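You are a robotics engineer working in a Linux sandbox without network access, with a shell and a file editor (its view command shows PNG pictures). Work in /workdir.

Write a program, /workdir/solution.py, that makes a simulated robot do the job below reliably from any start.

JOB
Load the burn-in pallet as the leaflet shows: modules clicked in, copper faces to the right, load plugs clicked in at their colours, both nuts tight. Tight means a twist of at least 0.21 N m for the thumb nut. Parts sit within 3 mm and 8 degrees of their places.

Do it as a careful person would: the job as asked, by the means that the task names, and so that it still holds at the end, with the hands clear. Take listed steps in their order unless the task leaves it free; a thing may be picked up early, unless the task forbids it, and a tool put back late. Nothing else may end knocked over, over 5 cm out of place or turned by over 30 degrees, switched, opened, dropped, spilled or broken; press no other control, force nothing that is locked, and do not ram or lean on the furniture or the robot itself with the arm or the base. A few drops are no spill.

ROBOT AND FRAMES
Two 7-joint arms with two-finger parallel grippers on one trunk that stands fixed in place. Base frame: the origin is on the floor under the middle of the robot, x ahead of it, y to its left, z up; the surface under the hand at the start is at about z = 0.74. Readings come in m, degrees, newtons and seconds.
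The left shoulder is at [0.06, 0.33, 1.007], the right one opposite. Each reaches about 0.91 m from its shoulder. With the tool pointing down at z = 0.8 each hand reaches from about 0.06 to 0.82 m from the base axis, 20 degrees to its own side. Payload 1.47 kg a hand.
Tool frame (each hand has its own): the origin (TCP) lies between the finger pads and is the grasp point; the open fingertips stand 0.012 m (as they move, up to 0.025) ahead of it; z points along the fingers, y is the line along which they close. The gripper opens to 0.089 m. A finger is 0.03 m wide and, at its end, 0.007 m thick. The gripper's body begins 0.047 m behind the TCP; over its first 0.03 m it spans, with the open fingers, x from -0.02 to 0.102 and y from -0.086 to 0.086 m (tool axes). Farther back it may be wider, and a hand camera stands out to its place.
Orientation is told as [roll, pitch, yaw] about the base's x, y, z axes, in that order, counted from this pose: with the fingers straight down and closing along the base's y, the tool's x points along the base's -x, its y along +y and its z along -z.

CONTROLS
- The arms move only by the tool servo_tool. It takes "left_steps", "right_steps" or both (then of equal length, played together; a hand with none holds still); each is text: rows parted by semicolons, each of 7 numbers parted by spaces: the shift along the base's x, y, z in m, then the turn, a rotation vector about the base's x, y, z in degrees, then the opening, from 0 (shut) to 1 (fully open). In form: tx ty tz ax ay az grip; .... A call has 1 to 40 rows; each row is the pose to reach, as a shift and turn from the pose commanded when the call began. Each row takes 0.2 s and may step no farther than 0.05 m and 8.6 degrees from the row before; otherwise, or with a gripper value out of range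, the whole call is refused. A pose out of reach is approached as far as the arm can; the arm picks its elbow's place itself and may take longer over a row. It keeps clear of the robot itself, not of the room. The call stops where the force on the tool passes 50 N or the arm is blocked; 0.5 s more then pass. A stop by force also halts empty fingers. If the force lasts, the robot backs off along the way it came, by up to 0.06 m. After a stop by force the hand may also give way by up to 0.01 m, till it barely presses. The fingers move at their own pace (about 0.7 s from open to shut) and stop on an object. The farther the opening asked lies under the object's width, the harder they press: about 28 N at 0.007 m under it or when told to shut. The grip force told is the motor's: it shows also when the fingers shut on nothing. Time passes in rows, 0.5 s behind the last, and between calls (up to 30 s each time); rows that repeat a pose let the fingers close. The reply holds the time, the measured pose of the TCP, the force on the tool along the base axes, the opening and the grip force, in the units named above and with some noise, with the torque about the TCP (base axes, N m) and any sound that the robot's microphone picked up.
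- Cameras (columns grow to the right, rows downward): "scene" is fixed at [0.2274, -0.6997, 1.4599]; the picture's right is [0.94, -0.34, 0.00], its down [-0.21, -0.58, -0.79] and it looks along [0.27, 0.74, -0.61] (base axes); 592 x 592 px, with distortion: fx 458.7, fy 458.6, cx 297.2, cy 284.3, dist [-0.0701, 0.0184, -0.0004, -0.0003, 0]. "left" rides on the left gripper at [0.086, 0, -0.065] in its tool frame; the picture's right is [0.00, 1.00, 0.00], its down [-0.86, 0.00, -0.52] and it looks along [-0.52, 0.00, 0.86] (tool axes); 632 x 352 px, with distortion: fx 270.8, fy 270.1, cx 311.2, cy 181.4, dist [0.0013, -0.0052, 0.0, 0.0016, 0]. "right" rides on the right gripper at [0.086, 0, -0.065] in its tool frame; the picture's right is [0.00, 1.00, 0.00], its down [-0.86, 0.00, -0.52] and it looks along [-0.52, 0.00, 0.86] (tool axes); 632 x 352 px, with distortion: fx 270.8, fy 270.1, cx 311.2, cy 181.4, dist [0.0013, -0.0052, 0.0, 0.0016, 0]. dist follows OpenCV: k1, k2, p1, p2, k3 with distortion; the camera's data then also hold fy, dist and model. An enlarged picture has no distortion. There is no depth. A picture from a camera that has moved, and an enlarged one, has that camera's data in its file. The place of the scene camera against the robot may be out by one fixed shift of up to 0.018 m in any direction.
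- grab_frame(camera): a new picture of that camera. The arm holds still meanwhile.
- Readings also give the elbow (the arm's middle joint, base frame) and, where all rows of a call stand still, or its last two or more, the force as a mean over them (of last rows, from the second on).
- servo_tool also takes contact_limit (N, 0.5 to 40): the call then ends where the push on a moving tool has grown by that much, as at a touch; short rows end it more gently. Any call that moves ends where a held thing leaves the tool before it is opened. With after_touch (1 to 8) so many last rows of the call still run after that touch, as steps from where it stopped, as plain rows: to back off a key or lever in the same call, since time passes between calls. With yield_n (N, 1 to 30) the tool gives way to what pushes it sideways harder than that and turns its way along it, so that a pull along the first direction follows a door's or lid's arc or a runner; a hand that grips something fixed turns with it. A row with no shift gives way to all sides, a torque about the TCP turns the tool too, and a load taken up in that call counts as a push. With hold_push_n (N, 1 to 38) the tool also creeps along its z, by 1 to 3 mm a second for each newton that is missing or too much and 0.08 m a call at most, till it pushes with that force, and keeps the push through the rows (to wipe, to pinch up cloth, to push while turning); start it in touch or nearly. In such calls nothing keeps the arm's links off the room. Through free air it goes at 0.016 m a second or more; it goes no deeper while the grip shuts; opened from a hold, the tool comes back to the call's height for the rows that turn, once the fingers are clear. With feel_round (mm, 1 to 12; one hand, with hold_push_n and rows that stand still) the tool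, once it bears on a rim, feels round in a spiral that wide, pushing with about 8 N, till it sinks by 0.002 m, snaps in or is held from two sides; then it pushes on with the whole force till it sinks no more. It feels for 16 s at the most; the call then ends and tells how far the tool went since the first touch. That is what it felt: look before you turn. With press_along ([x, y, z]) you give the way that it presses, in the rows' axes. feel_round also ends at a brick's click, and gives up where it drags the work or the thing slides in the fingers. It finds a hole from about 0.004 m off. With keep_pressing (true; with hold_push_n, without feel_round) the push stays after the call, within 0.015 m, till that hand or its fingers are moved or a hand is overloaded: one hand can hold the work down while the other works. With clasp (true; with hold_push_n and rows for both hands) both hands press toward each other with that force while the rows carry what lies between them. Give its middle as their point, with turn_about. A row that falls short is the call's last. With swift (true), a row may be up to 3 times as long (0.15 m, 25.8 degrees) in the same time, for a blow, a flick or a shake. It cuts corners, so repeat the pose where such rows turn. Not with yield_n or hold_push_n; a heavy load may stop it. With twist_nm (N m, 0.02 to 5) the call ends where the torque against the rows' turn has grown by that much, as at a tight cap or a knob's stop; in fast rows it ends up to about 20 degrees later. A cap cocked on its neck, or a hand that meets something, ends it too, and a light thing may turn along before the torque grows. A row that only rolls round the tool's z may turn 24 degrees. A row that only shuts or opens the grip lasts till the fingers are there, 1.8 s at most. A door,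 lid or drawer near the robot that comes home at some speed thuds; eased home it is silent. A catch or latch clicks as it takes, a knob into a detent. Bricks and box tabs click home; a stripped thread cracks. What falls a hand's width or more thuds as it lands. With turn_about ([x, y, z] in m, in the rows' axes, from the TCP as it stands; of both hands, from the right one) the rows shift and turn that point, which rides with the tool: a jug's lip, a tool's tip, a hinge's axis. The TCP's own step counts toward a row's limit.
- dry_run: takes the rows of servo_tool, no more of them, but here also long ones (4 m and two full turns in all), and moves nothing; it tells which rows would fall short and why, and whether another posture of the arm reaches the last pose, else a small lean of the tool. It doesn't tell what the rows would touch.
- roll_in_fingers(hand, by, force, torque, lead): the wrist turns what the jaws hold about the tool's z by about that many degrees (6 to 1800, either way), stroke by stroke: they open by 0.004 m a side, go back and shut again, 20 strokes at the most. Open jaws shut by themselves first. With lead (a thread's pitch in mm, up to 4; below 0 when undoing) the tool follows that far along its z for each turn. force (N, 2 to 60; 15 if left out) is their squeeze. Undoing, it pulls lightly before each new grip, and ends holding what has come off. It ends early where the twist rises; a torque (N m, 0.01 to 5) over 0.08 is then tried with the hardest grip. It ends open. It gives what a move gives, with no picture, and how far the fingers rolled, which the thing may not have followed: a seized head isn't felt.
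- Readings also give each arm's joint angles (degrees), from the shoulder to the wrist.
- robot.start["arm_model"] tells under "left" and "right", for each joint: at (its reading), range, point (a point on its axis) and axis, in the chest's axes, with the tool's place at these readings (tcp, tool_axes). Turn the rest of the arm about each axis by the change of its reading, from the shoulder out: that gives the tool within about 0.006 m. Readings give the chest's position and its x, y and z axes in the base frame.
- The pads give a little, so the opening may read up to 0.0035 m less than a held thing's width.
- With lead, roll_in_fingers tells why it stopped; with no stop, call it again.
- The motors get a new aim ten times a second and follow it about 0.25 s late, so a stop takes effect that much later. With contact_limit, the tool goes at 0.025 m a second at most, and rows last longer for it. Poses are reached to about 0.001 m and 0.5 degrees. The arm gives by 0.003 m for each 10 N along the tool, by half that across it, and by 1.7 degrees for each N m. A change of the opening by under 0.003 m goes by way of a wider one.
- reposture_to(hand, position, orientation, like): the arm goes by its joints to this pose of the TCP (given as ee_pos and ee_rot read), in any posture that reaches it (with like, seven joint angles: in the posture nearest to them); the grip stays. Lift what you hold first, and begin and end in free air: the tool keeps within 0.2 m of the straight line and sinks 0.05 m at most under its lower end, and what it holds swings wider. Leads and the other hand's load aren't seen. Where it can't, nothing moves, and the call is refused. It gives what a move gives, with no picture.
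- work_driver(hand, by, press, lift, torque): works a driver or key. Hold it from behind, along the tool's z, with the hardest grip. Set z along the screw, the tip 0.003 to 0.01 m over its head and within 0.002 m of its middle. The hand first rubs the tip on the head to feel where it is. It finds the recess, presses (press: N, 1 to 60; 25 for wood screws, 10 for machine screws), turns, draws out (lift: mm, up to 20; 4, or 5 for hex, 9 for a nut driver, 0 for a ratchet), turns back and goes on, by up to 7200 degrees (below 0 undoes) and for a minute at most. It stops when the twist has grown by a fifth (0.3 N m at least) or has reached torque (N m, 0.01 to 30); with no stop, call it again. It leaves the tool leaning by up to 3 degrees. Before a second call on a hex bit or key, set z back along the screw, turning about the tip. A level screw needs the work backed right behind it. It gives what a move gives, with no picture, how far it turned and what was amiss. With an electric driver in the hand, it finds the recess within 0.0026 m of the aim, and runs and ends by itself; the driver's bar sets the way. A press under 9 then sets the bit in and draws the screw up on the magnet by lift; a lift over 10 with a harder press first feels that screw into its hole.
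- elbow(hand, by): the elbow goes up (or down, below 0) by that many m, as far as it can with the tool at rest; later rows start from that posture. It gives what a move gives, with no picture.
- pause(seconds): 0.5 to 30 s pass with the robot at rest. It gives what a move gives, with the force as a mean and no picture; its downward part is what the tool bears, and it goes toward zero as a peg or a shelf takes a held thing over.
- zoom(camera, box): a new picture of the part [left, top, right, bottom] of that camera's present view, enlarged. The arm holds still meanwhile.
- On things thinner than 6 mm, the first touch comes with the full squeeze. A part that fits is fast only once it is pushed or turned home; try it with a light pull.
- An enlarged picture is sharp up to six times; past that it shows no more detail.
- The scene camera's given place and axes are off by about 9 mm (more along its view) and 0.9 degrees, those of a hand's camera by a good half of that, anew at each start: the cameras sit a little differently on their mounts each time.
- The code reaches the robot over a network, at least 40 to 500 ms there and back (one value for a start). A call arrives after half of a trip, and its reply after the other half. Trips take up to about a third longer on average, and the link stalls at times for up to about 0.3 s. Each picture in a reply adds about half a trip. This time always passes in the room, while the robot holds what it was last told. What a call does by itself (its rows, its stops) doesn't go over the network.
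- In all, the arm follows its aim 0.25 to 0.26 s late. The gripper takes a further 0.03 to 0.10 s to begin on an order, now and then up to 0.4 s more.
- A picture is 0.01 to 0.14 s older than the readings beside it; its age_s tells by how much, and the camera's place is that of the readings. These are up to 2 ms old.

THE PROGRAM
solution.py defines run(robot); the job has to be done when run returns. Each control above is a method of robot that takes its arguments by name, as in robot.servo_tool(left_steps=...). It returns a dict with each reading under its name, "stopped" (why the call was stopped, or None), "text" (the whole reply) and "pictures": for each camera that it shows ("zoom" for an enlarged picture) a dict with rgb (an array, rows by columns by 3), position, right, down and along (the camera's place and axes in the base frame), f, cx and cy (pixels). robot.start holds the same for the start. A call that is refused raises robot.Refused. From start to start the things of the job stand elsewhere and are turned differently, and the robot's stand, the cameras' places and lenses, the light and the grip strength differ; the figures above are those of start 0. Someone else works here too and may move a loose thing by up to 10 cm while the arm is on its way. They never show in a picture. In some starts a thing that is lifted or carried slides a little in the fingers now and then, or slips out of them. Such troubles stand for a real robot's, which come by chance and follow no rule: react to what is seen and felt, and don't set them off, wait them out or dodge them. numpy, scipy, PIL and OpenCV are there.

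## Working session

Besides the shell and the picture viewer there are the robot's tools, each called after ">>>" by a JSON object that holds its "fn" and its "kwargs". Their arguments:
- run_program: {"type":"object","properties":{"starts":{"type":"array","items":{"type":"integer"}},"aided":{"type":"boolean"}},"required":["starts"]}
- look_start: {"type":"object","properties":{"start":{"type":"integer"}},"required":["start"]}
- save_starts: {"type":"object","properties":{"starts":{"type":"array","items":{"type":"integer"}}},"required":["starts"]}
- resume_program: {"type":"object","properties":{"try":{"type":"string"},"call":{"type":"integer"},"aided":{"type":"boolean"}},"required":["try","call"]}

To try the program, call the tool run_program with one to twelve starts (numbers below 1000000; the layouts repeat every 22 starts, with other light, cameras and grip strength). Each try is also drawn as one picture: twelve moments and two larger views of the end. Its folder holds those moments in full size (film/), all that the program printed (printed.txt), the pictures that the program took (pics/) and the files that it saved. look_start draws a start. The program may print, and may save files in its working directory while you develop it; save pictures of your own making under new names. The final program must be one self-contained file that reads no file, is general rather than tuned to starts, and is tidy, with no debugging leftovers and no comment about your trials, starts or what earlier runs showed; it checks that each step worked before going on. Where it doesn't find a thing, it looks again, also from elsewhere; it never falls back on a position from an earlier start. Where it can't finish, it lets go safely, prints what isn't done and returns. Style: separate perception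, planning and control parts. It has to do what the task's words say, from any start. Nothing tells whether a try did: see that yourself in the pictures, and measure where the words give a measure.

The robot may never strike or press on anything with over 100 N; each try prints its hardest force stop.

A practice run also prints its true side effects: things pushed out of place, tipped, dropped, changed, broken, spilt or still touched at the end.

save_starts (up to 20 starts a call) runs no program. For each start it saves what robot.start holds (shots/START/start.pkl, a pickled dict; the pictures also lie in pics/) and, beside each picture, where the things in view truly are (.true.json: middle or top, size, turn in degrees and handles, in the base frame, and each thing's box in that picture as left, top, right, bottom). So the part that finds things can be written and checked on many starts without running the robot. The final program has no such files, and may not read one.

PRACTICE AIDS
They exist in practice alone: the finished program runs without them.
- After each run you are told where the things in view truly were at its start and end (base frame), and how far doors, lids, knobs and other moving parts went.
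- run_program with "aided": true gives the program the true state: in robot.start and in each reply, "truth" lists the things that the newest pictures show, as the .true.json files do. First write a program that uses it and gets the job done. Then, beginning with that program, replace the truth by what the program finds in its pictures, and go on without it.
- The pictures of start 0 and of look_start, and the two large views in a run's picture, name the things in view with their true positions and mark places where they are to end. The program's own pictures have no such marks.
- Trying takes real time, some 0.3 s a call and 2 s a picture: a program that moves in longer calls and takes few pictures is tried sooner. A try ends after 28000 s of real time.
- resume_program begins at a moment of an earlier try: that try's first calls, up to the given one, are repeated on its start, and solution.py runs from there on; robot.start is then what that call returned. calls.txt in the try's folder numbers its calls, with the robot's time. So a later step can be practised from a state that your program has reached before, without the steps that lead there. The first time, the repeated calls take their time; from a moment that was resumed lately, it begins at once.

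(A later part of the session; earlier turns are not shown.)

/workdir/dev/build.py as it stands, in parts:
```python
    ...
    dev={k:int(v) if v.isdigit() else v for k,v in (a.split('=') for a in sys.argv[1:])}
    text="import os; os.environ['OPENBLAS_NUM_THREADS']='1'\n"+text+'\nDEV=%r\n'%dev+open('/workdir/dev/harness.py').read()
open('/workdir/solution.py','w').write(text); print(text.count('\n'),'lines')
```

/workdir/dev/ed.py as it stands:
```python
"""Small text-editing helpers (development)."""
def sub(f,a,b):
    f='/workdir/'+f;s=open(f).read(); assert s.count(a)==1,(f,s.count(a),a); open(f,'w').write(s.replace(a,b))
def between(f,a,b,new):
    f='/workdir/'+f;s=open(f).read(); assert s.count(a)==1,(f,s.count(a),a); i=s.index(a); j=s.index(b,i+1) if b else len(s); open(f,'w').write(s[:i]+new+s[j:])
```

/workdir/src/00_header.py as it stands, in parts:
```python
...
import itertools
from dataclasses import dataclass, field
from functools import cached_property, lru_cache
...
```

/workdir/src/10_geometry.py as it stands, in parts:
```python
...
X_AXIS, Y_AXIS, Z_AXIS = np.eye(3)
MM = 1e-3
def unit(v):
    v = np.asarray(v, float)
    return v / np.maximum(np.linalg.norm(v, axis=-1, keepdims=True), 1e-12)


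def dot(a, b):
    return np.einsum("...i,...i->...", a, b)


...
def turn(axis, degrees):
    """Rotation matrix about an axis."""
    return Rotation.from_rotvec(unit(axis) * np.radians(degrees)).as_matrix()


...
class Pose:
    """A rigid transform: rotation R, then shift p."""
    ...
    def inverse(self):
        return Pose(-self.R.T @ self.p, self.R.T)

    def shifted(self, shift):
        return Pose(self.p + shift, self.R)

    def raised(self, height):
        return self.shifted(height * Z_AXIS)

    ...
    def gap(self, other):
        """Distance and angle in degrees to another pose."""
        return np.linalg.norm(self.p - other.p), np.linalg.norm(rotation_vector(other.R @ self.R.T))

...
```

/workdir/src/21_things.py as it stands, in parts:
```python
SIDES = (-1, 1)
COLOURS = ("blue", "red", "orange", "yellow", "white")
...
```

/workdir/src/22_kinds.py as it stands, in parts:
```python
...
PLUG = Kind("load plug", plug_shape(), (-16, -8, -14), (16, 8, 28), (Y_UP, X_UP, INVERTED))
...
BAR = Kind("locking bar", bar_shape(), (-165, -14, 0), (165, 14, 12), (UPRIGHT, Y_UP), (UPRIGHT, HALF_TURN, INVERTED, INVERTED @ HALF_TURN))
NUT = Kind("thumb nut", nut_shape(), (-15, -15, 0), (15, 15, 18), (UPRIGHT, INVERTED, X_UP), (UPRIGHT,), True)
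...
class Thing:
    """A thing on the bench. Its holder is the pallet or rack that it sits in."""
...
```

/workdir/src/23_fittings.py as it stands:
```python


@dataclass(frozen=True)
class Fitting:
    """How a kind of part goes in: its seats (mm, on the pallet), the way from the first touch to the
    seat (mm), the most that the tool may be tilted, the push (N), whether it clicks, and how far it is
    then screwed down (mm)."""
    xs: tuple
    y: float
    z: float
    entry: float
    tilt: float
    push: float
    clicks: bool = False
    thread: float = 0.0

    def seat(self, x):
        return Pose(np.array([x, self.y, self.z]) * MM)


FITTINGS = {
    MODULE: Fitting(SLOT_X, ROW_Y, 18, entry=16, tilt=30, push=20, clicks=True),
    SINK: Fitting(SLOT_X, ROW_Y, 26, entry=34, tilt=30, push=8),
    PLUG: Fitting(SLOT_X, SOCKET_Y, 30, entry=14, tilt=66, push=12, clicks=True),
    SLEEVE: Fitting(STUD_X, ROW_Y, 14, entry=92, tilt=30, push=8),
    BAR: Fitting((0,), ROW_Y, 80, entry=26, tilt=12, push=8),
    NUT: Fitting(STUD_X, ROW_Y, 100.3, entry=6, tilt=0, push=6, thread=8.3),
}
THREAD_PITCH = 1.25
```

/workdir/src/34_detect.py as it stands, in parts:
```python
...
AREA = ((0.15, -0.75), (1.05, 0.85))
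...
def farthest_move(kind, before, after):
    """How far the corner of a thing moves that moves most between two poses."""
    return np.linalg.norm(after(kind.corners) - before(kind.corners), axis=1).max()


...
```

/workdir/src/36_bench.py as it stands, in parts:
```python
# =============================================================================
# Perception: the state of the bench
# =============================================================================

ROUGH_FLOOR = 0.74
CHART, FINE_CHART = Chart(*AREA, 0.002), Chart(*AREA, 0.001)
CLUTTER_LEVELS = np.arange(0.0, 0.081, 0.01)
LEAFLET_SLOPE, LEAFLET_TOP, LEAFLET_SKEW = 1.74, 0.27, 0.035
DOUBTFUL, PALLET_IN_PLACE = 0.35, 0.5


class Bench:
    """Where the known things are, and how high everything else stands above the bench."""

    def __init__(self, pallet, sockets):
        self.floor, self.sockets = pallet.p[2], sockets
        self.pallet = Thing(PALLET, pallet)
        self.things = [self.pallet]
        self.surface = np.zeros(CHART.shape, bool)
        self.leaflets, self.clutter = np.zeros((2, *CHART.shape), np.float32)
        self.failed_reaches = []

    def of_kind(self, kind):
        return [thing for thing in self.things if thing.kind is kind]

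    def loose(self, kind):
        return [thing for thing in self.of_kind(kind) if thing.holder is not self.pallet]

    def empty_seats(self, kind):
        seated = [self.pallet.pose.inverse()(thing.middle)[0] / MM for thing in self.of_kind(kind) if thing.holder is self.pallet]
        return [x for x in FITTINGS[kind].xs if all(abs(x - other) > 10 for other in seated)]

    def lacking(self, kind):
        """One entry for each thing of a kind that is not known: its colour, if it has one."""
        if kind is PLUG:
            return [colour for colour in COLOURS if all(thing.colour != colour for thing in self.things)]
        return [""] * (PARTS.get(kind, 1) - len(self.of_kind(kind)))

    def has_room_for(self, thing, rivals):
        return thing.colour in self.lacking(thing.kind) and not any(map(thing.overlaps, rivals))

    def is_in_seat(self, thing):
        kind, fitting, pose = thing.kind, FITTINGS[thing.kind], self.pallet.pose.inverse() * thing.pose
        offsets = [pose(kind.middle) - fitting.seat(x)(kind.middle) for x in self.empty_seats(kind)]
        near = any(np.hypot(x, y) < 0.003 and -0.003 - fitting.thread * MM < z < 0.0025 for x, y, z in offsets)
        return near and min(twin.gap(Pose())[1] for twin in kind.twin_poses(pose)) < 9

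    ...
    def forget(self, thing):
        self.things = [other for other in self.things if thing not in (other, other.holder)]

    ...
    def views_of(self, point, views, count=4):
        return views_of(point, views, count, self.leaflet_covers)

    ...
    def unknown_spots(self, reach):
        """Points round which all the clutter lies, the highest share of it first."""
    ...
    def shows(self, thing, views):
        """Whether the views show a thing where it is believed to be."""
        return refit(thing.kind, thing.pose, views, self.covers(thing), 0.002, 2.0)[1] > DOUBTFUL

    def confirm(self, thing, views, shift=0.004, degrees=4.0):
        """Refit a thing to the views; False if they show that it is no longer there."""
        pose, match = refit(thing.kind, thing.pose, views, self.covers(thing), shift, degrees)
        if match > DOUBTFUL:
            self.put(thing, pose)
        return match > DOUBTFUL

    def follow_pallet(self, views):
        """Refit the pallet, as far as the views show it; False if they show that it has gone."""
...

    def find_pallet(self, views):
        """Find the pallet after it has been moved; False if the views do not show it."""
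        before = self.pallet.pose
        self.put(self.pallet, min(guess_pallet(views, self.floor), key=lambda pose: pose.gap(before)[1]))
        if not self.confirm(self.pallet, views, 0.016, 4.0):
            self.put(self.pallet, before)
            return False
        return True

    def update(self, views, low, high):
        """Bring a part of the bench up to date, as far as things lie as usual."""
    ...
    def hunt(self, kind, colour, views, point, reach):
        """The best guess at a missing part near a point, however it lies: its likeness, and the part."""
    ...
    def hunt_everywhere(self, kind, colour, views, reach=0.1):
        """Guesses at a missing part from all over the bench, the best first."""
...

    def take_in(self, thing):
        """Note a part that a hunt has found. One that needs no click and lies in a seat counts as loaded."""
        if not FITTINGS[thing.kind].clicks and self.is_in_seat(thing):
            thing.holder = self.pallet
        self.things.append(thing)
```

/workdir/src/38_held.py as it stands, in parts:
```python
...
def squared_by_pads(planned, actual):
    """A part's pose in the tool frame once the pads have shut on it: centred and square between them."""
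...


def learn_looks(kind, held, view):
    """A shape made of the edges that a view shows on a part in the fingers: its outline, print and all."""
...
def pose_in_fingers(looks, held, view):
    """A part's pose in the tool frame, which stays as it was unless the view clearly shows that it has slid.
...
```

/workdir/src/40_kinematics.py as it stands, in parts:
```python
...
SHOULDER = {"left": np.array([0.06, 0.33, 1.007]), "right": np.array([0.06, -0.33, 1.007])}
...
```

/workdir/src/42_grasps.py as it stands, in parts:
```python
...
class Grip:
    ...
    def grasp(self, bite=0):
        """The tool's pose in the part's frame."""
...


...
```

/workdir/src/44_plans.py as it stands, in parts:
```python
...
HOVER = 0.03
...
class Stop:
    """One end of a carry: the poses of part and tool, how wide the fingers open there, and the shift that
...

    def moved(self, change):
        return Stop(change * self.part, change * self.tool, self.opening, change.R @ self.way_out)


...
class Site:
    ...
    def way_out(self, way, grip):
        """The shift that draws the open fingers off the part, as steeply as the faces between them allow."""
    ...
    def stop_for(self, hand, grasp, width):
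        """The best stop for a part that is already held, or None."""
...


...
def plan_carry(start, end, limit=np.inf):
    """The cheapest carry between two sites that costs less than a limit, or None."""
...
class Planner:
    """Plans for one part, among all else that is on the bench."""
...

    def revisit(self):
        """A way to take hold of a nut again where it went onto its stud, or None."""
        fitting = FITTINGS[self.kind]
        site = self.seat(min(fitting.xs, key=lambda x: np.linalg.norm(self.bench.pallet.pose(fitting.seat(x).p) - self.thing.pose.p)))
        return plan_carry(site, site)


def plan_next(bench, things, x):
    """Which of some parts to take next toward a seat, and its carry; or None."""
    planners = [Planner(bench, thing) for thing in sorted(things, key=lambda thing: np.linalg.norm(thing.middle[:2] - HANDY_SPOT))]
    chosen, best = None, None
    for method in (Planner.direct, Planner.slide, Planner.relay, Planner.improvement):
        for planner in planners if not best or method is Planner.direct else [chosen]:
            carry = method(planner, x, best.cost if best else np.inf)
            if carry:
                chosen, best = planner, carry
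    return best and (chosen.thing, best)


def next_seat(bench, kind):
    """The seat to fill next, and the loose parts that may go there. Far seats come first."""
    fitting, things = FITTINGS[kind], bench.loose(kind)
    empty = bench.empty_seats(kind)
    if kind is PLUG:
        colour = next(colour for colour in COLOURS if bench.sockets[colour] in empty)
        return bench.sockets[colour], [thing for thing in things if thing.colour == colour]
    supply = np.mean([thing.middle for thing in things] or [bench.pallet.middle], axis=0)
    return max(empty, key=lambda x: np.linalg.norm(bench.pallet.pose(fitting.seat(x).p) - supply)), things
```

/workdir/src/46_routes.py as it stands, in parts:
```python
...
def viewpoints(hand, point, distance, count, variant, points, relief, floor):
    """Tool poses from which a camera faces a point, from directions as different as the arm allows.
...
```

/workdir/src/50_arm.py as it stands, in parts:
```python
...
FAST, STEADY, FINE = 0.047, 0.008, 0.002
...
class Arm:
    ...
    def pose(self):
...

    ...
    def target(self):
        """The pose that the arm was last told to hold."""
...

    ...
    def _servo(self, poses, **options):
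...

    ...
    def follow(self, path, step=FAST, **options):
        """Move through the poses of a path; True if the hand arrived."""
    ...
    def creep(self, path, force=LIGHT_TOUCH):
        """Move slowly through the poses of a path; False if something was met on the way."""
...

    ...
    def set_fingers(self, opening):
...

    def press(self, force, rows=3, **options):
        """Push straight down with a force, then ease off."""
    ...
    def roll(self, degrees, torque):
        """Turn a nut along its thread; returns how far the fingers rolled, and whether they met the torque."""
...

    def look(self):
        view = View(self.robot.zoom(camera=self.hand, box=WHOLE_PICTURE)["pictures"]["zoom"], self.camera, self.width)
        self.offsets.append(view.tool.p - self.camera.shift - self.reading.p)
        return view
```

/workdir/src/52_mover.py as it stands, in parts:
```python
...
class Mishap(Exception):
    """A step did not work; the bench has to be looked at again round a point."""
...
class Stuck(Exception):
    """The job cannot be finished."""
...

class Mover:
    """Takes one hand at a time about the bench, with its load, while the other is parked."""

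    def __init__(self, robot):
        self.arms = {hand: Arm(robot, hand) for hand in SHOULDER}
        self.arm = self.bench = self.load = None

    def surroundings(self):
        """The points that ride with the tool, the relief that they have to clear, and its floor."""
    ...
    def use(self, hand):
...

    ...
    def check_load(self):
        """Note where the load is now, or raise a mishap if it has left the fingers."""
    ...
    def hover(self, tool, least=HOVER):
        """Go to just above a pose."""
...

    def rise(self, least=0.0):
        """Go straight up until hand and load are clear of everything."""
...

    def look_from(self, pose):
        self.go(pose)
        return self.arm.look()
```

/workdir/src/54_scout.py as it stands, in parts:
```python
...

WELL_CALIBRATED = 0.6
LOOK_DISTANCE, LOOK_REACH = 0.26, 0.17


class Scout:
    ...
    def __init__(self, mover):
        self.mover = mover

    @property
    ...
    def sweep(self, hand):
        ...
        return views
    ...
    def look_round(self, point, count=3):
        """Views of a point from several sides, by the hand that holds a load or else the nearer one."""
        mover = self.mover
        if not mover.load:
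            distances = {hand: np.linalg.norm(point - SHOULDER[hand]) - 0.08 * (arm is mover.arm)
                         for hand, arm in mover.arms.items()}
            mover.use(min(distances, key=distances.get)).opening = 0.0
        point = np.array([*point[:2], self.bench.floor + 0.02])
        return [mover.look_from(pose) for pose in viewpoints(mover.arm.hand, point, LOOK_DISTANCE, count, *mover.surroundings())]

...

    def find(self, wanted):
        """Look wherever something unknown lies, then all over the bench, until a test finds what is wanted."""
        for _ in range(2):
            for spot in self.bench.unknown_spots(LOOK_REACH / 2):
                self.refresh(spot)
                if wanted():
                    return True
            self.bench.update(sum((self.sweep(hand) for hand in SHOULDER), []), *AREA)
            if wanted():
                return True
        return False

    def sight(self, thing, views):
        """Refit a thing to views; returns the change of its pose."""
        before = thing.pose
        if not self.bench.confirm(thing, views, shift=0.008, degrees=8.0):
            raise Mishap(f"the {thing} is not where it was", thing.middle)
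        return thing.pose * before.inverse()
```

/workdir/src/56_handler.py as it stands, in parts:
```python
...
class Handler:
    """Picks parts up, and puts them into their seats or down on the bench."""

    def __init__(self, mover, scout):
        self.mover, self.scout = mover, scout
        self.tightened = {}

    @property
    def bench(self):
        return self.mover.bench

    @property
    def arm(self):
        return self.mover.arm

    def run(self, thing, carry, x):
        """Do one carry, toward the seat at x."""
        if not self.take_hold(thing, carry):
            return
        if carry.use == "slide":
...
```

```bash
cd /workdir; cat > /tmp/e1.py <<'EOF'
import sys; sys.path.insert(0,'/workdir/dev')
from ed import *
# ---- mover
between('src/52_mover.py','@dataclass\nclass Load','class Mover','''@dataclass
class Load:
    """A part in the fingers: its width, its pose in the tool frame, and how it looks to the hand's camera."""
    thing: Thing
    width: float
    held: Pose
    looks: Shape


''')
sub('src/52_mover.py','''    def look_from(self, pose):''','''    def reach_in(self, stop):
        """Feel the way from above to a stop with the fingers open; True if they got there."""
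        arm, gate, way = self.arm, stop.gate, unit(stop.way_out)
        arm.creep([gate.raised(arm.target.p[2] - gate.p[2]), gate, *(stop.tool.shifted(FINE * k * way) for k in (3, 2, 1, 0))])
        return dot(arm.pose.p - stop.tool.p, way) < 0.0035

    def withdraw(self, stop):
        """Open the fingers, draw them off the part at a stop, and rise."""
        arm, self.load = self.arm, None
        arm.set_fingers(stop.opening)
        if stop.way_out[:2].any():
            way = unit(stop.way_out)
            arm.follow([arm.target.shifted(way * max(dot(stop.gate.p - arm.target.p, way), 0.0))], STEADY)
        self.rise(HOVER)

    def look_from(self, pose):''')
sub('src/44_plans.py','''    def moved(self, change):''','''    @property
    def gate(self):
        return self.tool.shifted(self.way_out)

    def moved(self, change):''')
# ---- plans
between('src/44_plans.py','    def revisit(self):','def plan_next','''    def revisit(self):
        """A way to take hold of a part again in its seat, or None."""
        site = self.site(self.thing.pose, fitting=FITTINGS[self.kind])
        return plan_carry(site, site)


''')
between('src/44_plans.py','def next_seat',None,'''def next_seat(bench, kind):
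    """The seat to fill next, and the colour of its part if that has one. Far seats come first."""
    empty = bench.empty_seats(kind)
    if kind is PLUG:
        return next((bench.sockets[colour], colour) for colour in COLOURS if bench.sockets[colour] in empty)
    supply = np.mean([thing.middle for thing in bench.loose(kind)] or [bench.pallet.middle], axis=0)
    return max(empty, key=lambda x: np.linalg.norm(bench.pallet.pose(FITTINGS[kind].seat(x).p) - supply)), ""
''')
sub('src/36_bench.py','''    def loose(self, kind):
        return [thing for thing in self.of_kind(kind) if thing.holder is not self.pallet]
''','''    def loose(self, kind, colour=""):
        return [thing for thing in self.of_kind(kind) if thing.holder is not self.pallet and thing.colour == colour]
''')
sub('src/36_bench.py','''        """Note a part that a hunt has found. One that needs no click and lies in a seat counts as loaded."""
        if not FITTINGS[thing.kind].clicks and self.is_in_seat(thing):''','''        """Note a part that a hunt has found. One that lies in a seat counts as loaded, unless it has to lock there."""
        if not FITTINGS[thing.kind].locks and self.is_in_seat(thing):''')
sub('src/23_fittings.py','''    def seat(self, x):''','''    @property
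    def locks(self):
        return self.clicks or self.thread > 0

    def seat(self, x):''')
# ---- scout
sub('src/54_scout.py','''WELL_CALIBRATED = 0.6
LOOK_DISTANCE, LOOK_REACH = 0.26, 0.17
''','''WELL_CALIBRATED, WORTH_A_LOOK = 0.6, 0.4
LOOK_DISTANCE, LOOK_REACH, CLOSE_REACH = 0.26, 0.17, 0.04
''')
sub('src/54_scout.py','''        self.mover = mover
''','''        self.mover, self.variants = mover, itertools.count()
''')
between('src/54_scout.py','        return [mover.look_from(pose) for pose in viewpoints','    def find_pallet','''        poses = viewpoints(mover.arm.hand, point, LOOK_DISTANCE, count, next(self.variants), *mover.surroundings())
        return [mover.look_from(pose) for pose in poses]

    def refresh(self, point, kind):
        """Look again at all that lies round a point, and hunt there for the missing parts of a kind."""
        views = self.look_round(point)
        if not self.bench.follow_pallet(views):
            self.find_pallet()
        self.bench.update(views, point[:2] - LOOK_REACH, point[:2] + LOOK_REACH)
        for colour in self.bench.lacking(kind):
            self.follow_up(*self.bench.hunt(kind, colour, views, point, LOOK_REACH), views)

    def follow_up(self, likeness, guess, views):
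        """Look at a guess from more sides, and take the part in if it is there."""
        if likeness > WORTH_A_LOOK:
            views = self.look_round(guess.middle) + self.bench.views_of(guess.middle, views, 3)
            likeness, thing = self.bench.hunt(guess.kind, guess.colour, views, guess.middle, CLOSE_REACH)
            if likeness > guess.kind.sure + 0.05:
                self.bench.take_in(thing)

''')
between('src/54_scout.py','    def find(self, wanted):','    def sight','''    def searches(self, kind, colour):
        """Search for a part step by step: all over the bench, at the best guesses, and wherever something may hide it."""
        views = sum((self.sweep(hand) for hand in SHOULDER), [])
        yield self.bench.update(views, *AREA)
        for likeness, guess in self.bench.hunt_everywhere(kind, colour, views)[:5]:
            yield self.follow_up(likeness, guess, views)
        halves = [self.bench.pallet.pose(side * 0.085 * X_AXIS) for side in SIDES]
        for spot in halves + self.bench.unknown_spots(LOOK_REACH * 0.7):
            yield self.refresh(spot, kind)

    def find(self, kind, colour):
        """Search until one more part of a kind and colour is known."""
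        lacking = self.bench.lacking(kind).count(colour)
        for _ in itertools.chain(self.searches(kind, colour), self.searches(kind, colour)):
            if self.bench.lacking(kind).count(colour) < lacking:
                return
        raise Stuck(f"a {Thing(kind, Pose(), colour)} was not found")

''')
# ---- arm
sub('src/50_arm.py','''    def look(self):''','''    def twist(self, torque):
        """Turn clockwise a little, slowly and with the hardest grip; True if that met a torque."""
        self.set_fingers(0.0)
        start = self.aim
        self._servo([start.turned(turn(Z_AXIS, -degrees)) for degrees in range(1, 21)], twist_nm=torque)
        self.aim, self.doubt = self.reading, 0.001
        return "torque" in self.stopped

    def look(self):''')
open('/workdir/src/56_handler.py','w').write('''# =============================================================================
# Control: handling a part
# =============================================================================

AS_PLANNED = 0.004
SEATED, NEARLY_SEATED = 0.002, 0.012
TIGHTENING_TORQUE, PROOF_TORQUE = 0.3, 0.28


class Handler:
    """Picks parts up, and puts them into their seats or down on the bench."""

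    def __init__(self, mover, scout):
        self.mover, self.scout = mover, scout

    @property
    def bench(self):
        return self.mover.bench

    @property
    def arm(self):
        return self.mover.arm

    def run(self, thing, carry, x):
        """Do one carry, toward the seat at x. A reach that fails is noted, so that the next plan tries another."""
        try:
            pick = self.take_hold(thing, carry)
            if pick:
                self.deliver(thing, pick, carry, x)
        except Mishap:
            self.bench.failed_reaches.append((carry.place if self.mover.load else carry.pick).tool)
            raise

    def deliver(self, thing, pick, carry, x):
        if carry.use == "slide":
            self.slide(carry)
        elif self.bench.is_in_seat(thing) and self.is_fast():
            self.let_go(pick, self.bench.pallet)
        else:
            self.mover.rise(0.02)
            if carry.use == "fit":
                self.fit(carry.place, x)
            else:
                self.set_down(carry.place)

    def lose(self, thing, what):
        """Give up on where a thing is: it has to be found anew."""
        self.bench.forget(thing)
        raise Mishap(what, thing.middle)

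    def take_hold(self, thing, carry):
        """Shut the fingers on a part; returns the stop, or None if the part lies too far from where it was planned for."""
        mover, before = self.mover, thing.pose
        if thing.kind is BAR:
            self.scout.sight(thing, self.scout.look_round(thing.middle, 2))
        arm = mover.use(carry.hand)
        arm.opening = carry.pick.opening
        mover.hover(carry.pick.moved(thing.pose * before.inverse()).gate, 0.0)
        self.scout.sight(thing, [arm.look()])
        if farthest_move(thing.kind, before, thing.pose) > AS_PLANNED:
            return None
        pick = carry.pick.moved(thing.pose * before.inverse())
        if not mover.reach_in(pick):
            mover.withdraw(pick)
            self.lose(thing, f"the hand met something on its way to the {thing}")
        arm.set_fingers(0.0)
        view = arm.look()
        if abs(arm.width - carry.width) > 0.003:
            mover.withdraw(pick)
            self.lose(thing, f"the fingers missed the {thing}")
        held = squared_by_pads(carry.grasp.inverse(), view.tool.inverse() * pick.part)
        thing.holder, mover.load = None, Load(thing, arm.width, held, learn_looks(thing.kind, held, view))
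        return pick

    def look_at_load(self):
        """Take a picture, and note how the load has slid in the fingers; returns the picture."""
        load, view = self.mover.load, self.arm.look()
        load.held = pose_in_fingers(load.looks, load.held, view)
        self.mover.check_load()
        return view

    def line_up(self, stop, x=None):
        """Hover over a stop, on the bench or in the seat at x; returns it as load and pallet now are."""
        mover, load, pallet = self.mover, self.mover.load, self.bench.pallet
        kind = load.thing.kind
        height = HOVER if x is None else (FITTINGS[kind].entry + 10) * MM
        for _ in range(5):
            before = pallet.pose
            mover.hover(stop.tool, height)
            view = self.look_at_load()
            if x is not None and not self.bench.follow_pallet([view]):
                self.scout.find_pallet()
                mover.hover(stop.tool, height)
            part = pallet.pose * before.inverse() * stop.part
            tool = part * load.held.inverse()
            if farthest_move(kind, stop.tool * load.held, part) < AS_PLANNED and tool.gap(stop.tool)[1] < 3:
                return Stop(part, tool, stop.opening, stop.way_out)
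            planner = Planner(self.bench, load.thing)
            site = planner.site(part) if x is None else planner.seat(x)
            stop = site.stop_for(self.arm.hand, load.held.inverse(), load.width)
            if not stop:
                break
        raise Mishap(f"the {load.thing} cannot be put down as it is held", load.thing.middle)

    def let_go(self, stop, holder=None):
        thing = self.mover.load.thing
        thing.pose, thing.holder = stop.part, holder
        self.mover.withdraw(stop)

    def lower(self, tool, levels):
        """Lower the load over a tool pose through some levels, until it touches; returns how far above the pose it stops."""
        arm = self.arm
        start = arm.target.p[2] - tool.p[2]
        arm.creep([tool.raised(level) for level in (start, *(level for level in levels if level < start))])
        self.mover.check_load()
        return arm.pose.p[2] - tool.p[2]

    def set_down(self, stop):
        thing, stop = self.mover.load.thing, self.line_up(stop)
        if self.lower(stop.tool, FINE * np.arange(3, -5, -1)) > NEARLY_SEATED:
            self.mover.rise(HOVER)
            raise Mishap(f"the {thing} met something on its way down", stop.part.p)
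        self.let_go(stop)

    def slide(self, carry):
        arm, thing = self.arm, self.mover.load.thing
        start, shift = arm.target, carry.place.part.p - carry.pick.part.p
        arm.creep([start.raised(0.001), start.raised(0.001).shifted(shift), start.shifted(shift)], force=8.0)
        self.let_go(replace(carry.place, part=thing.pose.shifted((arm.target.p - start.p) * (1, 1, 0))))

    def fit(self, stop, x):
        """Put the load into the seat at x, and see that it is there."""
        thing = self.mover.load.thing
        fitting = FITTINGS[thing.kind]
        for _ in range(3):
            stop = self.line_up(stop, x)
            left = self.insert(stop.tool, fitting)
            if left < min(NEARLY_SEATED, fitting.entry * MM / 2):
                break
            self.mover.rise(fitting.entry * MM)
        else:
            raise Mishap(f"the {thing} does not go in", thing.middle)
        is_home = self.screw_on() if fitting.thread else left < SEATED
        self.let_go(replace(stop, part=stop.part.raised(-fitting.thread * MM)), self.bench.pallet)
        if not (is_home and self.scout.sees(thing)):
            self.lose(thing, f"the {thing} is not in its seat")

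    def insert(self, tool, fitting):
        """Lower the load into its seat, feeling for the way in where it bears on a rim.

        Returns how far it stays above the seat: nothing once it has clicked, and all the way if it should have.
        """
        arm, clicks, entry = self.arm, self.arm.clicks, fitting.entry * MM
        steps = FINE * np.arange(3, -5, -1)
        levels = [*(level for level in entry + steps[:6] if level > steps[0]), *steps]
        left = self.lower(tool, levels)
        for _ in range(3):
            if arm.clicks > clicks or left < SEATED:
                break
            arm.press(fitting.push, feel_round=4)
            self.mover.check_load()
            before, left = left, arm.pose.p[2] - tool.p[2]
            if arm.clicks == clicks and left > SEATED:
                left = self.lower(arm.target.raised(-left), levels)
            if left > before - 0.001:
                break
        if not fitting.clicks:
            return left
        if arm.clicks == clicks and left < SEATED:
            arm.press(fitting.push, rows=8)
        return 0.0 if arm.clicks > clicks or (left < entry / 2 and self.is_fast()) else entry

    def is_fast(self):
        """Try the load with a light pull."""
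        start = self.arm.target
        held_back = not self.arm.creep([start.raised(0.001 * k) for k in range(1, 7)], force=2.5)
        self.arm.creep([start])
        return held_back

    def run_down(self, degrees):
        """Turn the nut between the fingers by so much at most; returns how far until it got tight, or None."""
        turned = 0.0
        while degrees - turned > 30:
            rolled, tight = self.arm.roll(min(degrees - turned, 1800), TIGHTENING_TORQUE)
            turned += max(rolled, 90)
            if tight:
                return turned
        return None

    def screw_on(self):
        """Screw the load down its stud; True if it got tight there. A nut that binds on the way is taken off again."""
        thread, nut = 360 * FITTINGS[NUT].thread / THREAD_PITCH, self.mover.load.thing
        turned = self.run_down(thread + 720)
        if turned and turned < thread / 2:
            self.arm.roll(-turned - 540, 2 * TIGHTENING_TORQUE)
            self.arm.set_fingers(0.0)
            if not self.is_fast():
                self.mover.rise(HOVER)
                raise Mishap(f"the {nut} binds on its thread", nut.middle)
            return False
        return turned is not None

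    def tighten(self, nut):
        """Take hold of a seated nut again and turn it until it stands the proof torque; True if it does."""
        carry, pallet = Planner(self.bench, nut).revisit(), self.bench.pallet
        if not carry:
            return False
        before, arm = pallet.pose, self.mover.use(carry.hand)
        arm.opening = carry.pick.opening
        self.mover.hover(carry.pick.tool)
        if not self.bench.follow_pallet([arm.look()]):
            self.scout.find_pallet()
            return False
        stop = carry.pick.moved(pallet.pose * before.inverse())
        tight = self.mover.reach_in(stop) and (arm.twist(PROOF_TORQUE) or (self.run_down(1440) and arm.twist(PROOF_TORQUE)))
        self.mover.withdraw(stop)
        if not tight:
            self.bench.failed_reaches.append(stop.tool)
        return bool(tight)

    def free_hand(self):
        """Put whatever is held down on the bare bench and forget it; returns the places that want a new look."""
        places = []
        for _ in range(3):
            load = self.mover.load
            stop = load and Planner(self.bench, load.thing).set_down(self.arm.hand, load.held.inverse(), load.width)
            if stop:
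                try:
                    self.set_down(stop)
                    self.lose(load.thing, f"the {load.thing} was put aside")
                except Mishap as mishap:
                    places.append(mishap.where)
                    self.bench.failed_reaches += [stop.tool] * bool(self.mover.load)
        return places
''')
between('src/54_scout.py','    def sight',None,'''    def sight(self, thing, views):
        """Refit a thing to views."""
        if not self.bench.confirm(thing, views, shift=0.008, degrees=8.0):
            raise Mishap(f"the {thing} is not where it was", thing.middle)

    def sees(self, thing):
        """Whether a thing shows where it is believed to be, from here or else from other sides."""
        return self.bench.shows(thing, [self.mover.arm.look()]) or self.bench.shows(thing, self.look_round(thing.middle))
''')
sub('src/00_header.py','from dataclasses import dataclass, field','from dataclasses import dataclass, field, replace')
EOF
python3 /tmp/e1.py; grep -n "insert\|is_fast" -A3 runs/017_start1/log.txt | head -120 | cut -c1-260
```

```text
75:  = insert True off [-0.8 -1.6 -0.5] clicks 1 cpu0.0
76-  #59 147s servo l n2  [356.9 -10.2 798.8] [0.1, -30.5, 67.2] F [ 0.  -0.  -0.1] w36.0 q  
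77-  #60 150s servo l n12  [357.6 -10.3 882.3] [0.1, -30.5, 67.2] F [ 0.5  0.7 -0.8] w36.0 q  
78-  #61 zoom l
--
103:  = insert True off [-0.8 -0.8 -0.3] clicks 2 cpu0.0
104-  #76 189s servo l n2  [407.9 -23.4 802.9] [0.1, 0.1, 67.2] F [0.  0.2 0. ] w36.3 q  
105-  #77 191s servo l n7  [408.  -24.9 841.6] [0.1, 0.1, 67.2] F [ 0.1 -0.2 -0.3] w36.3 q  
106-  #78 zoom l
--
129:  = insert True off [-0.2  0.5 -0.1] clicks 3 cpu0.0
130-  #91 229s servo l n2  [553.4 -79.  795.9] [-0.3, -30.2, -113.3] F [ 0.1 -0.1 -0.1] w36.2 q  
131-  #92 232s servo l n13  [553.7 -78.8 880.7] [-0.2, -30.2, -113.4] F [0.1 0.2 0.3] w36.2 q [-2 44 45 87  0 53 98] 
132-  #93 zoom l
--
155:  = insert True off [-0.4 -0.1 -0.2] clicks 4 cpu0.0
156-  #106 262s servo l n2  [455.1 -44.8 797.8] [-0.3, 0.0, -112.8] F [ 0.2  0.3 -0. ] w35.8 q  
157-  #107 264s servo l n8  [455.  -46.  842.2] [-0.3, 0.0, -112.9] F [-0.6  0.3  0. ] w35.8 q  
158-  #108 zoom l
--
182:  = insert True off [-0.2 -0.3 -0.2] clicks 5 cpu0.0
183-  #122 298s servo l n2  [502.8 -64.2 798.6] [-0.2, 0.0, 67.5] F [ 0.  -0.1  0.1] w36.2 q  
184-  #123 300s servo l n8  [502.4 -64.1 842.7] [-0.2, 0.0, 67.5] F [0.1 0.1 0.2] w36.2 q  
185-  #124 zoom l
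--
208:  = insert True off [2.6 0.1 0.7] clicks 5 cpu0.0
209-  #137 336s servo l n2  [356.7  -3.2 829.6] [0.5, 1.9, 156.4] F [ 0.1 -0.1  0.1] w56.9 q  
210-  #138 338s servo l n6  [355.7  -3.1 860.5] [0.5, 1.9, 156.4] F [ 0.6 -0.2 -0.8] w56.9 q  
211-  #139 zoom l
--
236:  = insert True off [-0.7  0.3  0.2] clicks 0 cpu0.0
237-  #153 370s servo r n2  [407.3 -24.9 829.8] [-0.1, 0.0, 157.1] F [ 0.1  0.1 -0.1] w57.2 q  
238-  #154 372s servo r n6  [406.9 -22.3 861.5] [-0.1, 0.1, 157.1] F [-0.5  0.2  0.7] w57.2 q  
239-  #155 zoom r
--
261:  = insert True off [-0.5  0.7 -0.2] clicks 0 cpu0.0
262-  #167 400s servo r n2  [456.2 -46.  828.5] [-0.1, 0.0, 157.1] F [-0.1  0.  -0. ] w57.1 q  
263-  #168 402s servo r n6  [457.2 -45.2 860.7] [-0.1, 0.0, 157.1] F [0.6 0.  0.7] w57.1 q  
264-  #169 zoom r
--
286:  = insert True off [ 0.4 -0.4 -0.1] clicks 0 cpu0.0
287-  #181 429s servo r n2  [498.9 -62.7 832.9] [0.0, 10.3, 157.4] F [ 0.1 -0.1  0.1] w57.4 q  
288-  #182 431s servo r n6  [497.3 -64.  863.2] [0.0, 10.3, 157.3] F [-0.1  0.2 -0.1] w57.4 q  
289-  #183 zoom r
--
311:  = insert True off [ 0.   0.4 -0.2] clicks 0 cpu0.0
312-  #195 456s servo r n2  [544.5 -82.8 832.6] [-0.1, 20.0, 157.2] F [-0.1  0.  -0.1] w57.4 q  
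313-  #196 458s servo r n6  [544.9 -81.4 865.2] [-0.1, 20.0, 157.3] F [0.1 0.2 0.4] w57.4 q  
314-  #197 zoom r
--
336:  = insert True off [0.7 0.6 0.1] clicks 1 cpu0.0
337-  #209 488s servo r n2  [390.7  71.5 800.1] [0.1, 0.1, -112.9] F [ 0.1  0.1 -0.2] w47.9 q  
338-  #210 490s servo r n7  [392.4  71.1 841.5] [0.1, 0.1, -112.9] F [-0.1 -0.4 -0.5] w47.9 q  
339-  #211 zoom r
--
361:  = insert True off [ 0.3  0.2 -0.1] clicks 2 cpu0.0
362-  #223 518s servo r n2  [438.7  51.5 802.1] [0.0, 0.0, -113.0] F [-0.2 -0.2 -0.5] w38.1 q  ['heard: pop']
363-  #224 520s servo r n7  [440.3  52.  841.4] [0.0, 0.0, -113.0] F [ 0.2 -0.2  0.1] w38.1 q  
364-  #225 zoom r
--
410:  = insert True off [ 0.2 -0.3  0.4] clicks 6 cpu0.0
411-  #252 594s servo l n2  [497.1  55.3 801.3] [0.6, -60.0, -113.4] F [-0.1  0.2 -0.4] w37.9 q  
412-  #253 596s servo l n7  [496.5  53.8 842.2] [0.5, -60.0, -113.4] F [-0.1 -0.1  0.6] w37.9 q  
413-  #254 zoom l
--
438:  = insert True off [ 0.4 -0.4  0.2] clicks 3 cpu0.0
439-  #268 629s servo r n2  [535.   11.7 801.4] [-0.1, -0.3, 157.6] F [-0.2  0.5 -0.4] w32.0 q  
440-  #269 631s servo r n7  [535.2  10.4 841.1] [-0.2, -0.3, 157.6] F [ 0.  -0.2  0.4] w32.0 q  
441-  #270 zoom r
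--
463:  = insert True off [ 0.1 -0.7  0. ] clicks 4 cpu0.0
464-  #282 656s servo r n2  [583.5  -8.2 802. ] [-0.1, 0.0, 157.5] F [-0.2  0.2 -0.3] w32.0 q  
465-  #283 658s servo r n7  [583.2  -8.5 842.6] [-0.1, 0.0, 157.5] F [-0.2 -0.4  0. ] w32.0 q  
466-  #284 zoom r
--
516:  = insert True off [ 0.6 -0.1 -0.1] clicks 6 cpu0.1
517-  #311 733s servo l n2  [316.   14.1 820.1] [0.0, 0.1, 142.1] F [-0.2 -0.1 -0. ] w37.7 q  
518-  #312 735s servo l n7  [315.9  14.3 861.4] [0.0, 0.1, 142.2] F [0.  0.7 0.6] w37.7 q  
519-  #313 zoom l
--
608:  = insert True off [3.  0.3 0. ] clicks 6 cpu0.1
609-  #368 863s servo l n2  [ 590.2 -102.3  818.7] [-0.4, 10.7, 157.2] F [ 0. -0.  0.] w38.1 q  
610-  #369 866s servo l n8  [ 590.1 -100.8  864.8] [-0.4, 10.7, 157.2] F [-0.4  0.3 -0.3] w38.1 q  
611-  #370 zoom l
--
663:  = insert True off [ 1.2 -0.3  0.1] clicks 6 cpu0.0
664-  #401 935s servo l n2  [454.4 -44.  849.7] [0.0, -0.5, 157.0] F [-0.   0.3 -0.5] w43.8 q  
665-  #402 937s servo l n6  [455.4 -44.4 879.1] [0.0, -0.5, 157.0] F [-0.4 -0.3 -0.6] w43.8 q  
666-  #403 zoom l
--
690:  = insert True off [ 0.1 -0.2 -0.7] clicks 4 cpu0.0
691-> screw_on Stop(P(317.7 14.2 870.5 y-142.9 t0.1) o46 L0) 150
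692-  #416 1029s roll_ r n1 by=1800 [316.4  13.8 867.6] [0.1, 0.2, 86.9] F [-0.2 -0.1  0.1] w44.9 q  ['fingers rolled: 1030.0', 'strokes: 7']
693-  #417 1090s roll_ r n1 by=1800 [316.5  14.2 863.4] [0.7, -0.1, 86.7] F [0.1 0.  0.1] w44.9 q  ['fingers rolled: 900.0', 'strokes: 6']
--
776:  = insert True off [ 0.1  0.1 -0.9] clicks 4 cpu0.0
777-> screw_on Stop(P(592.6 -102.1 871.3 y-172.8 t0.1) o46 L0) -150
778-  #465 1303s roll_ r n1 by=1800 [ 593.1 -102.3  867.7] [0.7, 0.1, 47.3] F [-0.1  0.   0. ] w44.4 q  ['fingers rolled: 1040.0', 'strokes: 7']
779-  #466 1363s roll_ r n1 by=1800 [ 592.9 -102.3  865.4] [-0.3, -0.2, 37.2] F [ 0.1  0.1 -0.1] w44.4 q  ['fingers rolled: 910.0', 'strokes: 6']
```

```bash
cd /workdir; sed -n 342,372p runs/017_start1/log.txt | cut -c1-260; grep -n "pop" runs/0*/log.txt | cut -c1-200; sed -n 688,705p runs/017_start1/log.txt | cut -c1-330;  tail -32 runs/017_start1/log.txt | cut -c1-330
```

```text
  = plan_next 52 cpu0.8
> run red load plug@P(671.7 -221.1 760.8 y-171.8 t0.0) Carry(fit right w32 c1.8 Stop(P(671.7 -221.1 790.8 y-81.8 t0.0) o48 L0) Stop(P(439.8 52.3 799.8 y-112.9 t0.0) o38 L0)) 52
> take_hold red load plug@P(671.7 -221.1 760.8 y-171.8 t0.0) Carry(fit right w32 c1.8 Stop(P(671.7 -221.1 790.8 y-81.8 t0.0) o48 L0) Stop(P(439.8 52.3 799.8 y-112.9 t0.0) o38 L0))
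  #212 495s servo r n12  [ 672.  -217.1  884.6] [0.1, 0.1, -82.0] F [0.7 0.5 0.1] w47.9 q  
  #213 499s servo r n12 contact=3.0 [ 671.9 -220.4  831.8] [0.1, 0.1, -82.0] F [-0.1  0.8  0.1] w47.9 q  
  #214 zoom r
  = confirm red load plug True views 1 match 0.73 d[0.6 0.  0. ] r[ 0.   0.  -1.4] truth-est [  3.7 -38.    0.2] yaw 7.0 tilt 0 cpu0.1
  #215 502s servo r n11 contact=3.0 [ 671.9 -221.7  792.3] [0.0, 0.1, -83.1] F [-1.2 -0.2  0.4] w47.9 q  
  #216 503s servo r n2  [ 671.9 -221.7  792.5] [0.1, 0.1, -83.0] F [-0.1  0.2  0.3] w32.0 q  
  #217 zoom r
  = squared_by_pads actual d[0.4 0.3 1.3] r[ 0.1 -0.   0.1] kept d[0.4 0.  1.3] r[ 0. -0.  0.] cpu0.0
  #218 506s servo r n7  [ 671.6 -221.1  832.8] [0.1, 0.1, -83.1] F [ 0.8  0.7 -0.2] w32.0 q  
> fit Stop(P(439.8 52.3 799.8 y-112.9 t0.0) o38 L0) 52
  #219 509s servo r n12  [437.9  55.6 905.4] [0.1, 0.2, -112.6] F [0.8 0.5 0.1] w32.0 q  
  #220 512s servo r n14 contact=3.0 [439.9  52.3 842.9] [0.2, 0.2, -112.6] F [ 0.2 -0.4  0.3] w32.0 q [ -2  33  54 108 -33  54   0] 
  #221 zoom r
  = look_at_load red load plug  cpu0.0
  = follow_pallet True d[-0.5  0.2  0. ] r[ 0.   0.  -0.1] sup 0.80 n 733
  #222 517s servo r n17 contact=3.0 [438.8  51.9 801.2] [0.0, 0.0, -113.0] F [ 0.7  1.4 -2.6] w32.0 q [  0  37  49 110 -37  50   2] ['heard: snap', "stopped in row 17 (right hand): the force on the tool changed by as much as was asked; the commanded pose now l
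  = insert True off [ 0.3  0.2 -0.1] clicks 2 cpu0.0
  #223 518s servo r n2  [438.7  51.5 802.1] [0.0, 0.0, -113.0] F [-0.2 -0.2 -0.5] w38.1 q  ['heard: pop']
  #224 520s servo r n7  [440.3  52.  841.4] [0.0, 0.0, -113.0] F [ 0.2 -0.2  0.1] w38.1 q  
  #225 zoom r
  = shows red load plug True views 1 match 0.78 d[ 0.4 -0.1  0. ] r[ 0.  0. -0.]  cpu0.1
== ADVANCE load plug call 225 t 520 real 909 cpu 72
  = plan_next 0 cpu3.0
> run orange load plug@P(745.3 -464.5 747.8 y62.8 t90.0) Carry(carry right w32 c12.3 Stop(P(754.4 -469.1 769.7 y152.8 t10.0) o48 L0) Stop(P(362.4 -157.3 769.7 y-60.0 t10.0) o48 L0)) 0
> take_hold orange load plug@P(745.3 -464.5 747.8 y62.8 t90.0) Carry(carry right w32 c12.3 Stop(P(754.4 -469.1 769.7 y152.8 t10.0) o48 L0) Stop(P(362.4 -157.3 769.7 y-60.0 t10.0) o48 L0))
  #226 527s servo r n17  [ 755.  -471.8  891. ] [-0.1, 10.1, 152.8] F [ 0.5 -0.2 -1.4] w48.0 q [-25  48  24  65 -24  61  27] 
  #227 532s servo r n19 contact=3.0 [ 755.3 -469.8  802.2] [-0.1, 10.1, 152.9] F [-0.2 -1.  -0.6] w48.0 q [-24  53  21  70 -25  51  29] 
  #228 zoom r
runs/007_start22/log.txt:136:rel            r 186.8 [105.2 -57.5  76.6] [0.4, -0.3, -91.0] F [0.3, -0.1, -0.7] T [0.01, 0.03, 0.0] w 0.016 28.2 ['heard: pop']
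runs/017_start1/log.txt:362:  #223 518s servo r n2  [438.7  51.5 802.1] [0.0, 0.0, -113.0] F [-0.2 -0.2 -0.5] w38.1 q  ['heard: pop']
runs/017_start4/log.txt:172:  #115 316s servo l n6  [609.  103.9 832.3] [0.0, -1.9, -1.8] F [-0.3  0.2 -0.6] w19.8 q  ['heard: pop']
runs/017_start4/log.txt:185:  #125 352s servo l n6  [611.2 103.6 833.9] [0.1, 0.6, -1.1] F [ 0.2  0.6 -2. ] w19.8 q  ['heard: pop']
runs/017_start5/log.txt:540:  #329 785s servo r n2  [516.2  89.6 801.5] [-0.8, 50.4, 178.6] F [ 5.6  6.2 -2.4] w31.9 q  ['heard: pop']
  = follow_pallet True d[-0.1 -0.1  0. ] r[0.  0.  0.1] sup 0.84 n 129
  #415 965s servo r n12 contact=3.0 [317.6  14.3 870.2] [-0.2, 0.0, -143.1] F [ 1.   2.1 -4.3] w29.9 q  ["stopped in row 12 (right hand): the force on the tool changed by as much as was asked; the commanded pose now lies on the row's li"]
  = insert True off [ 0.1 -0.2 -0.7] clicks 4 cpu0.0
> screw_on Stop(P(317.7 14.2 870.5 y-142.9 t0.1) o46 L0) 150
  #416 1029s roll_ r n1 by=1800 [316.4  13.8 867.6] [0.1, 0.2, 86.9] F [-0.2 -0.1  0.1] w44.9 q  ['fingers rolled: 1030.0', 'strokes: 7']
  #417 1090s roll_ r n1 by=1800 [316.5  14.2 863.4] [0.7, -0.1, 86.7] F [0.1 0.  0.1] w44.9 q  ['fingers rolled: 900.0', 'strokes: 6']
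  #418 1124s roll_ r n1 by=1180.3999999999987 [316.2  13.5 862.2] [-0.1, -0.7, -169.1] F [-0.1 -0.1 -0. ] w45.0 q  ['fingers rolled: 311.0', 'strokes: 4', 'stopped: the twist at the wrist rose to the torque asked for']
  = tighten True cpu0.2
  #419 1126s servo r n2  [316.2  13.5 862.2] [-0.1, -0.7, -169.1] F [0.1 0.1 0.1] w45.0 q  
  #420 1128s servo r n6  [317.   14.7 892.9] [-0.1, -0.7, -169.1] F [ 0.4 -0.3 -0.2] w45.0 q  
  #421 zoom r
  = shows thumb nut True views 1 match 0.77 d[-0.3 -0.3  0. ] r[0. 0. 0.]  cpu0.1
== ADVANCE thumb nut call 421 t 1128 real 1961 cpu 103
  = plan_next -150 cpu2.9
> run thumb nut@P(816.4 268.1 739.8 y0.0 t0.0) Carry(carry left w30 c6.8 Stop(P(805.8 268.1 773.1 y180.0 t20.0) o46 L0) Stop(P(464.8 161.3 773.1 y150.0 t20.0) o46 L0)) -150
> take_hold thumb nut@P(816.4 268.1 739.8 y0.0 t0.0) Carry(carry left w30 c6.8 Stop(P(805.8 268.1 773.1 y180.0 t20.0) o46 L0) Stop(P(464.8 161.3 773.1 y150.0 t20.0) o46 L0))
> park 
  #422 1135s servo r n16  [ 299.9 -550.1 1060.9] [0.1, -0.1, 145.1] F [-0.4  0.  -0.5] w45.0 q [ -7 -34 -25 128 -14  83   7] 
  #464 1243s servo r n3 hold_pu=6 feel_ro=4 [ 592.5 -102.3  870.8] [0.1, 0.1, -172.7] F [ 0.2 -1.   3.2] w28.7 q  ['the right tool went since the first touch: [0.0011, -0.001, -0.0066]', 'stopped in row 3 (right hand): it sank and bears again, or is held from two sides; the commanded pose is now the measured one']
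  = insert True off [ 0.1  0.1 -0.9] clicks 4 cpu0.0
> screw_on Stop(P(592.6 -102.1 871.3 y-172.8 t0.1) o46 L0) -150
  #465 1303s roll_ r n1 by=1800 [ 593.1 -102.3  867.7] [0.7, 0.1, 47.3] F [-0.1  0.   0. ] w44.4 q  ['fingers rolled: 1040.0', 'strokes: 7']
  #466 1363s roll_ r n1 by=1800 [ 592.9 -102.3  865.4] [-0.3, -0.2, 37.2] F [ 0.1  0.1 -0.1] w44.4 q  ['fingers rolled: 910.0', 'strokes: 6']
  #467 1398s roll_ r n1 by=1160.3999999999987 [ 592.9 -102.4  864.6] [0.0, 0.7, -174.7] F [ 0.  0. -0.] w44.8 q  ['fingers rolled: 262.0', 'strokes: 4', 'stopped: the twist at the wrist rose to the torque asked for']
  = tighten True cpu0.3
  #468 1400s servo r n2  [ 592.9 -102.4  864.6] [0.0, 0.7, -174.7] F [ 0.1 -0.1 -0.2] w45.5 q  
  #469 1402s servo r n6  [ 592.1 -102.1  895.3] [0.0, 0.8, -174.7] F [-0.4 -0.7 -0.7] w45.5 q  
  #470 zoom r
  = shows thumb nut True views 1 match 0.84 d[ 0.5 -0.6  0. ] r[0. 0. 0.]  cpu0.1
> retighten thumb nut@P(316.4 14.3 831.8 y-142.8 t0.0)
  #471 1405s servo r n10  [317.4  12.8 891.8] [0.0, 0.2, -143.0] F [ 0.  -0.3  0. ] w45.5 q  
  #472 zoom r
  = follow_pallet True d[ 0.1 -1.   0. ] r[0.  0.  0.1] sup 0.80 n 121
  #473 1408s servo r n9 contact=3.0 [317.   13.9 862.5] [0.0, 0.0, -142.7] F [0.4 0.4 0.6] w45.5 q  
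  #474 1419s roll_ r n1 by=720.0 [317.   14.3 862.5] [-0.1, 0.0, -142.6] F [-0.1 -0.3 -0. ] w44.6 q  ['fingers rolled: 0.0', 'strokes: 2', 'stopped: the twist at the wrist rose to the torque asked for']
  = tighten True cpu0.0
  #475 1421s servo r n6  [318.6  13.9 893.5] [-0.1, 0.1, -142.7] F [-0.6  0.5  0.2] w44.6 q  
> retighten thumb nut@P(593.2 -102.9 831.8 y7.3 t0.0)
  #476 1423s servo r n10  [ 589.4 -104.5  892.6] [0.1, 0.0, -172.5] F [ 0.4  0.4 -0.2] w46.3 q  
  #477 zoom r
  = follow_pallet True d[-0.   0.9  0. ] r[ 0.   0.  -0.1] sup 0.69 n 506
  #478 1426s servo r n9 contact=3.0 [ 592.  -101.7  862.9] [0.1, 0.0, -172.4] F [-0.7  0.2  0.4] w46.3 q  
  #479 1438s roll_ r n1 by=720.0 [ 591.9 -102.3  862.8] [0.1, 0.0, -173.8] F [-0.  -0.1 -0.1] w44.5 q  ['fingers rolled: 1.0', 'strokes: 2', 'stopped: the twist at the wrist rose to the torque asked for']
  = tighten True cpu0.0
  #480 1440s servo r n6  [ 591.6 -103.2  893.3] [0.1, 0.1, -173.7] F [-0.6  0.2  0.4] w44.5 q  
> free_hand 
> park 
  #481 1444s servo r n16  [ 299.4 -549.2 1059.5] [0.1, 0.1, 145.1] F [-0.5 -0.3  0.2] w44.5 q [-11 -33 -23 129 -12  82   5] 
  #482 1446s repos r n1  [ 299.6 -550.  1060.5] [0.0, 0.1, 145.1] F [-1.  -0.2  0.6] w44.5 q [-43 -30   0 129   0  80  -8] 
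== END t 1446 real 2642 cpu 111
```

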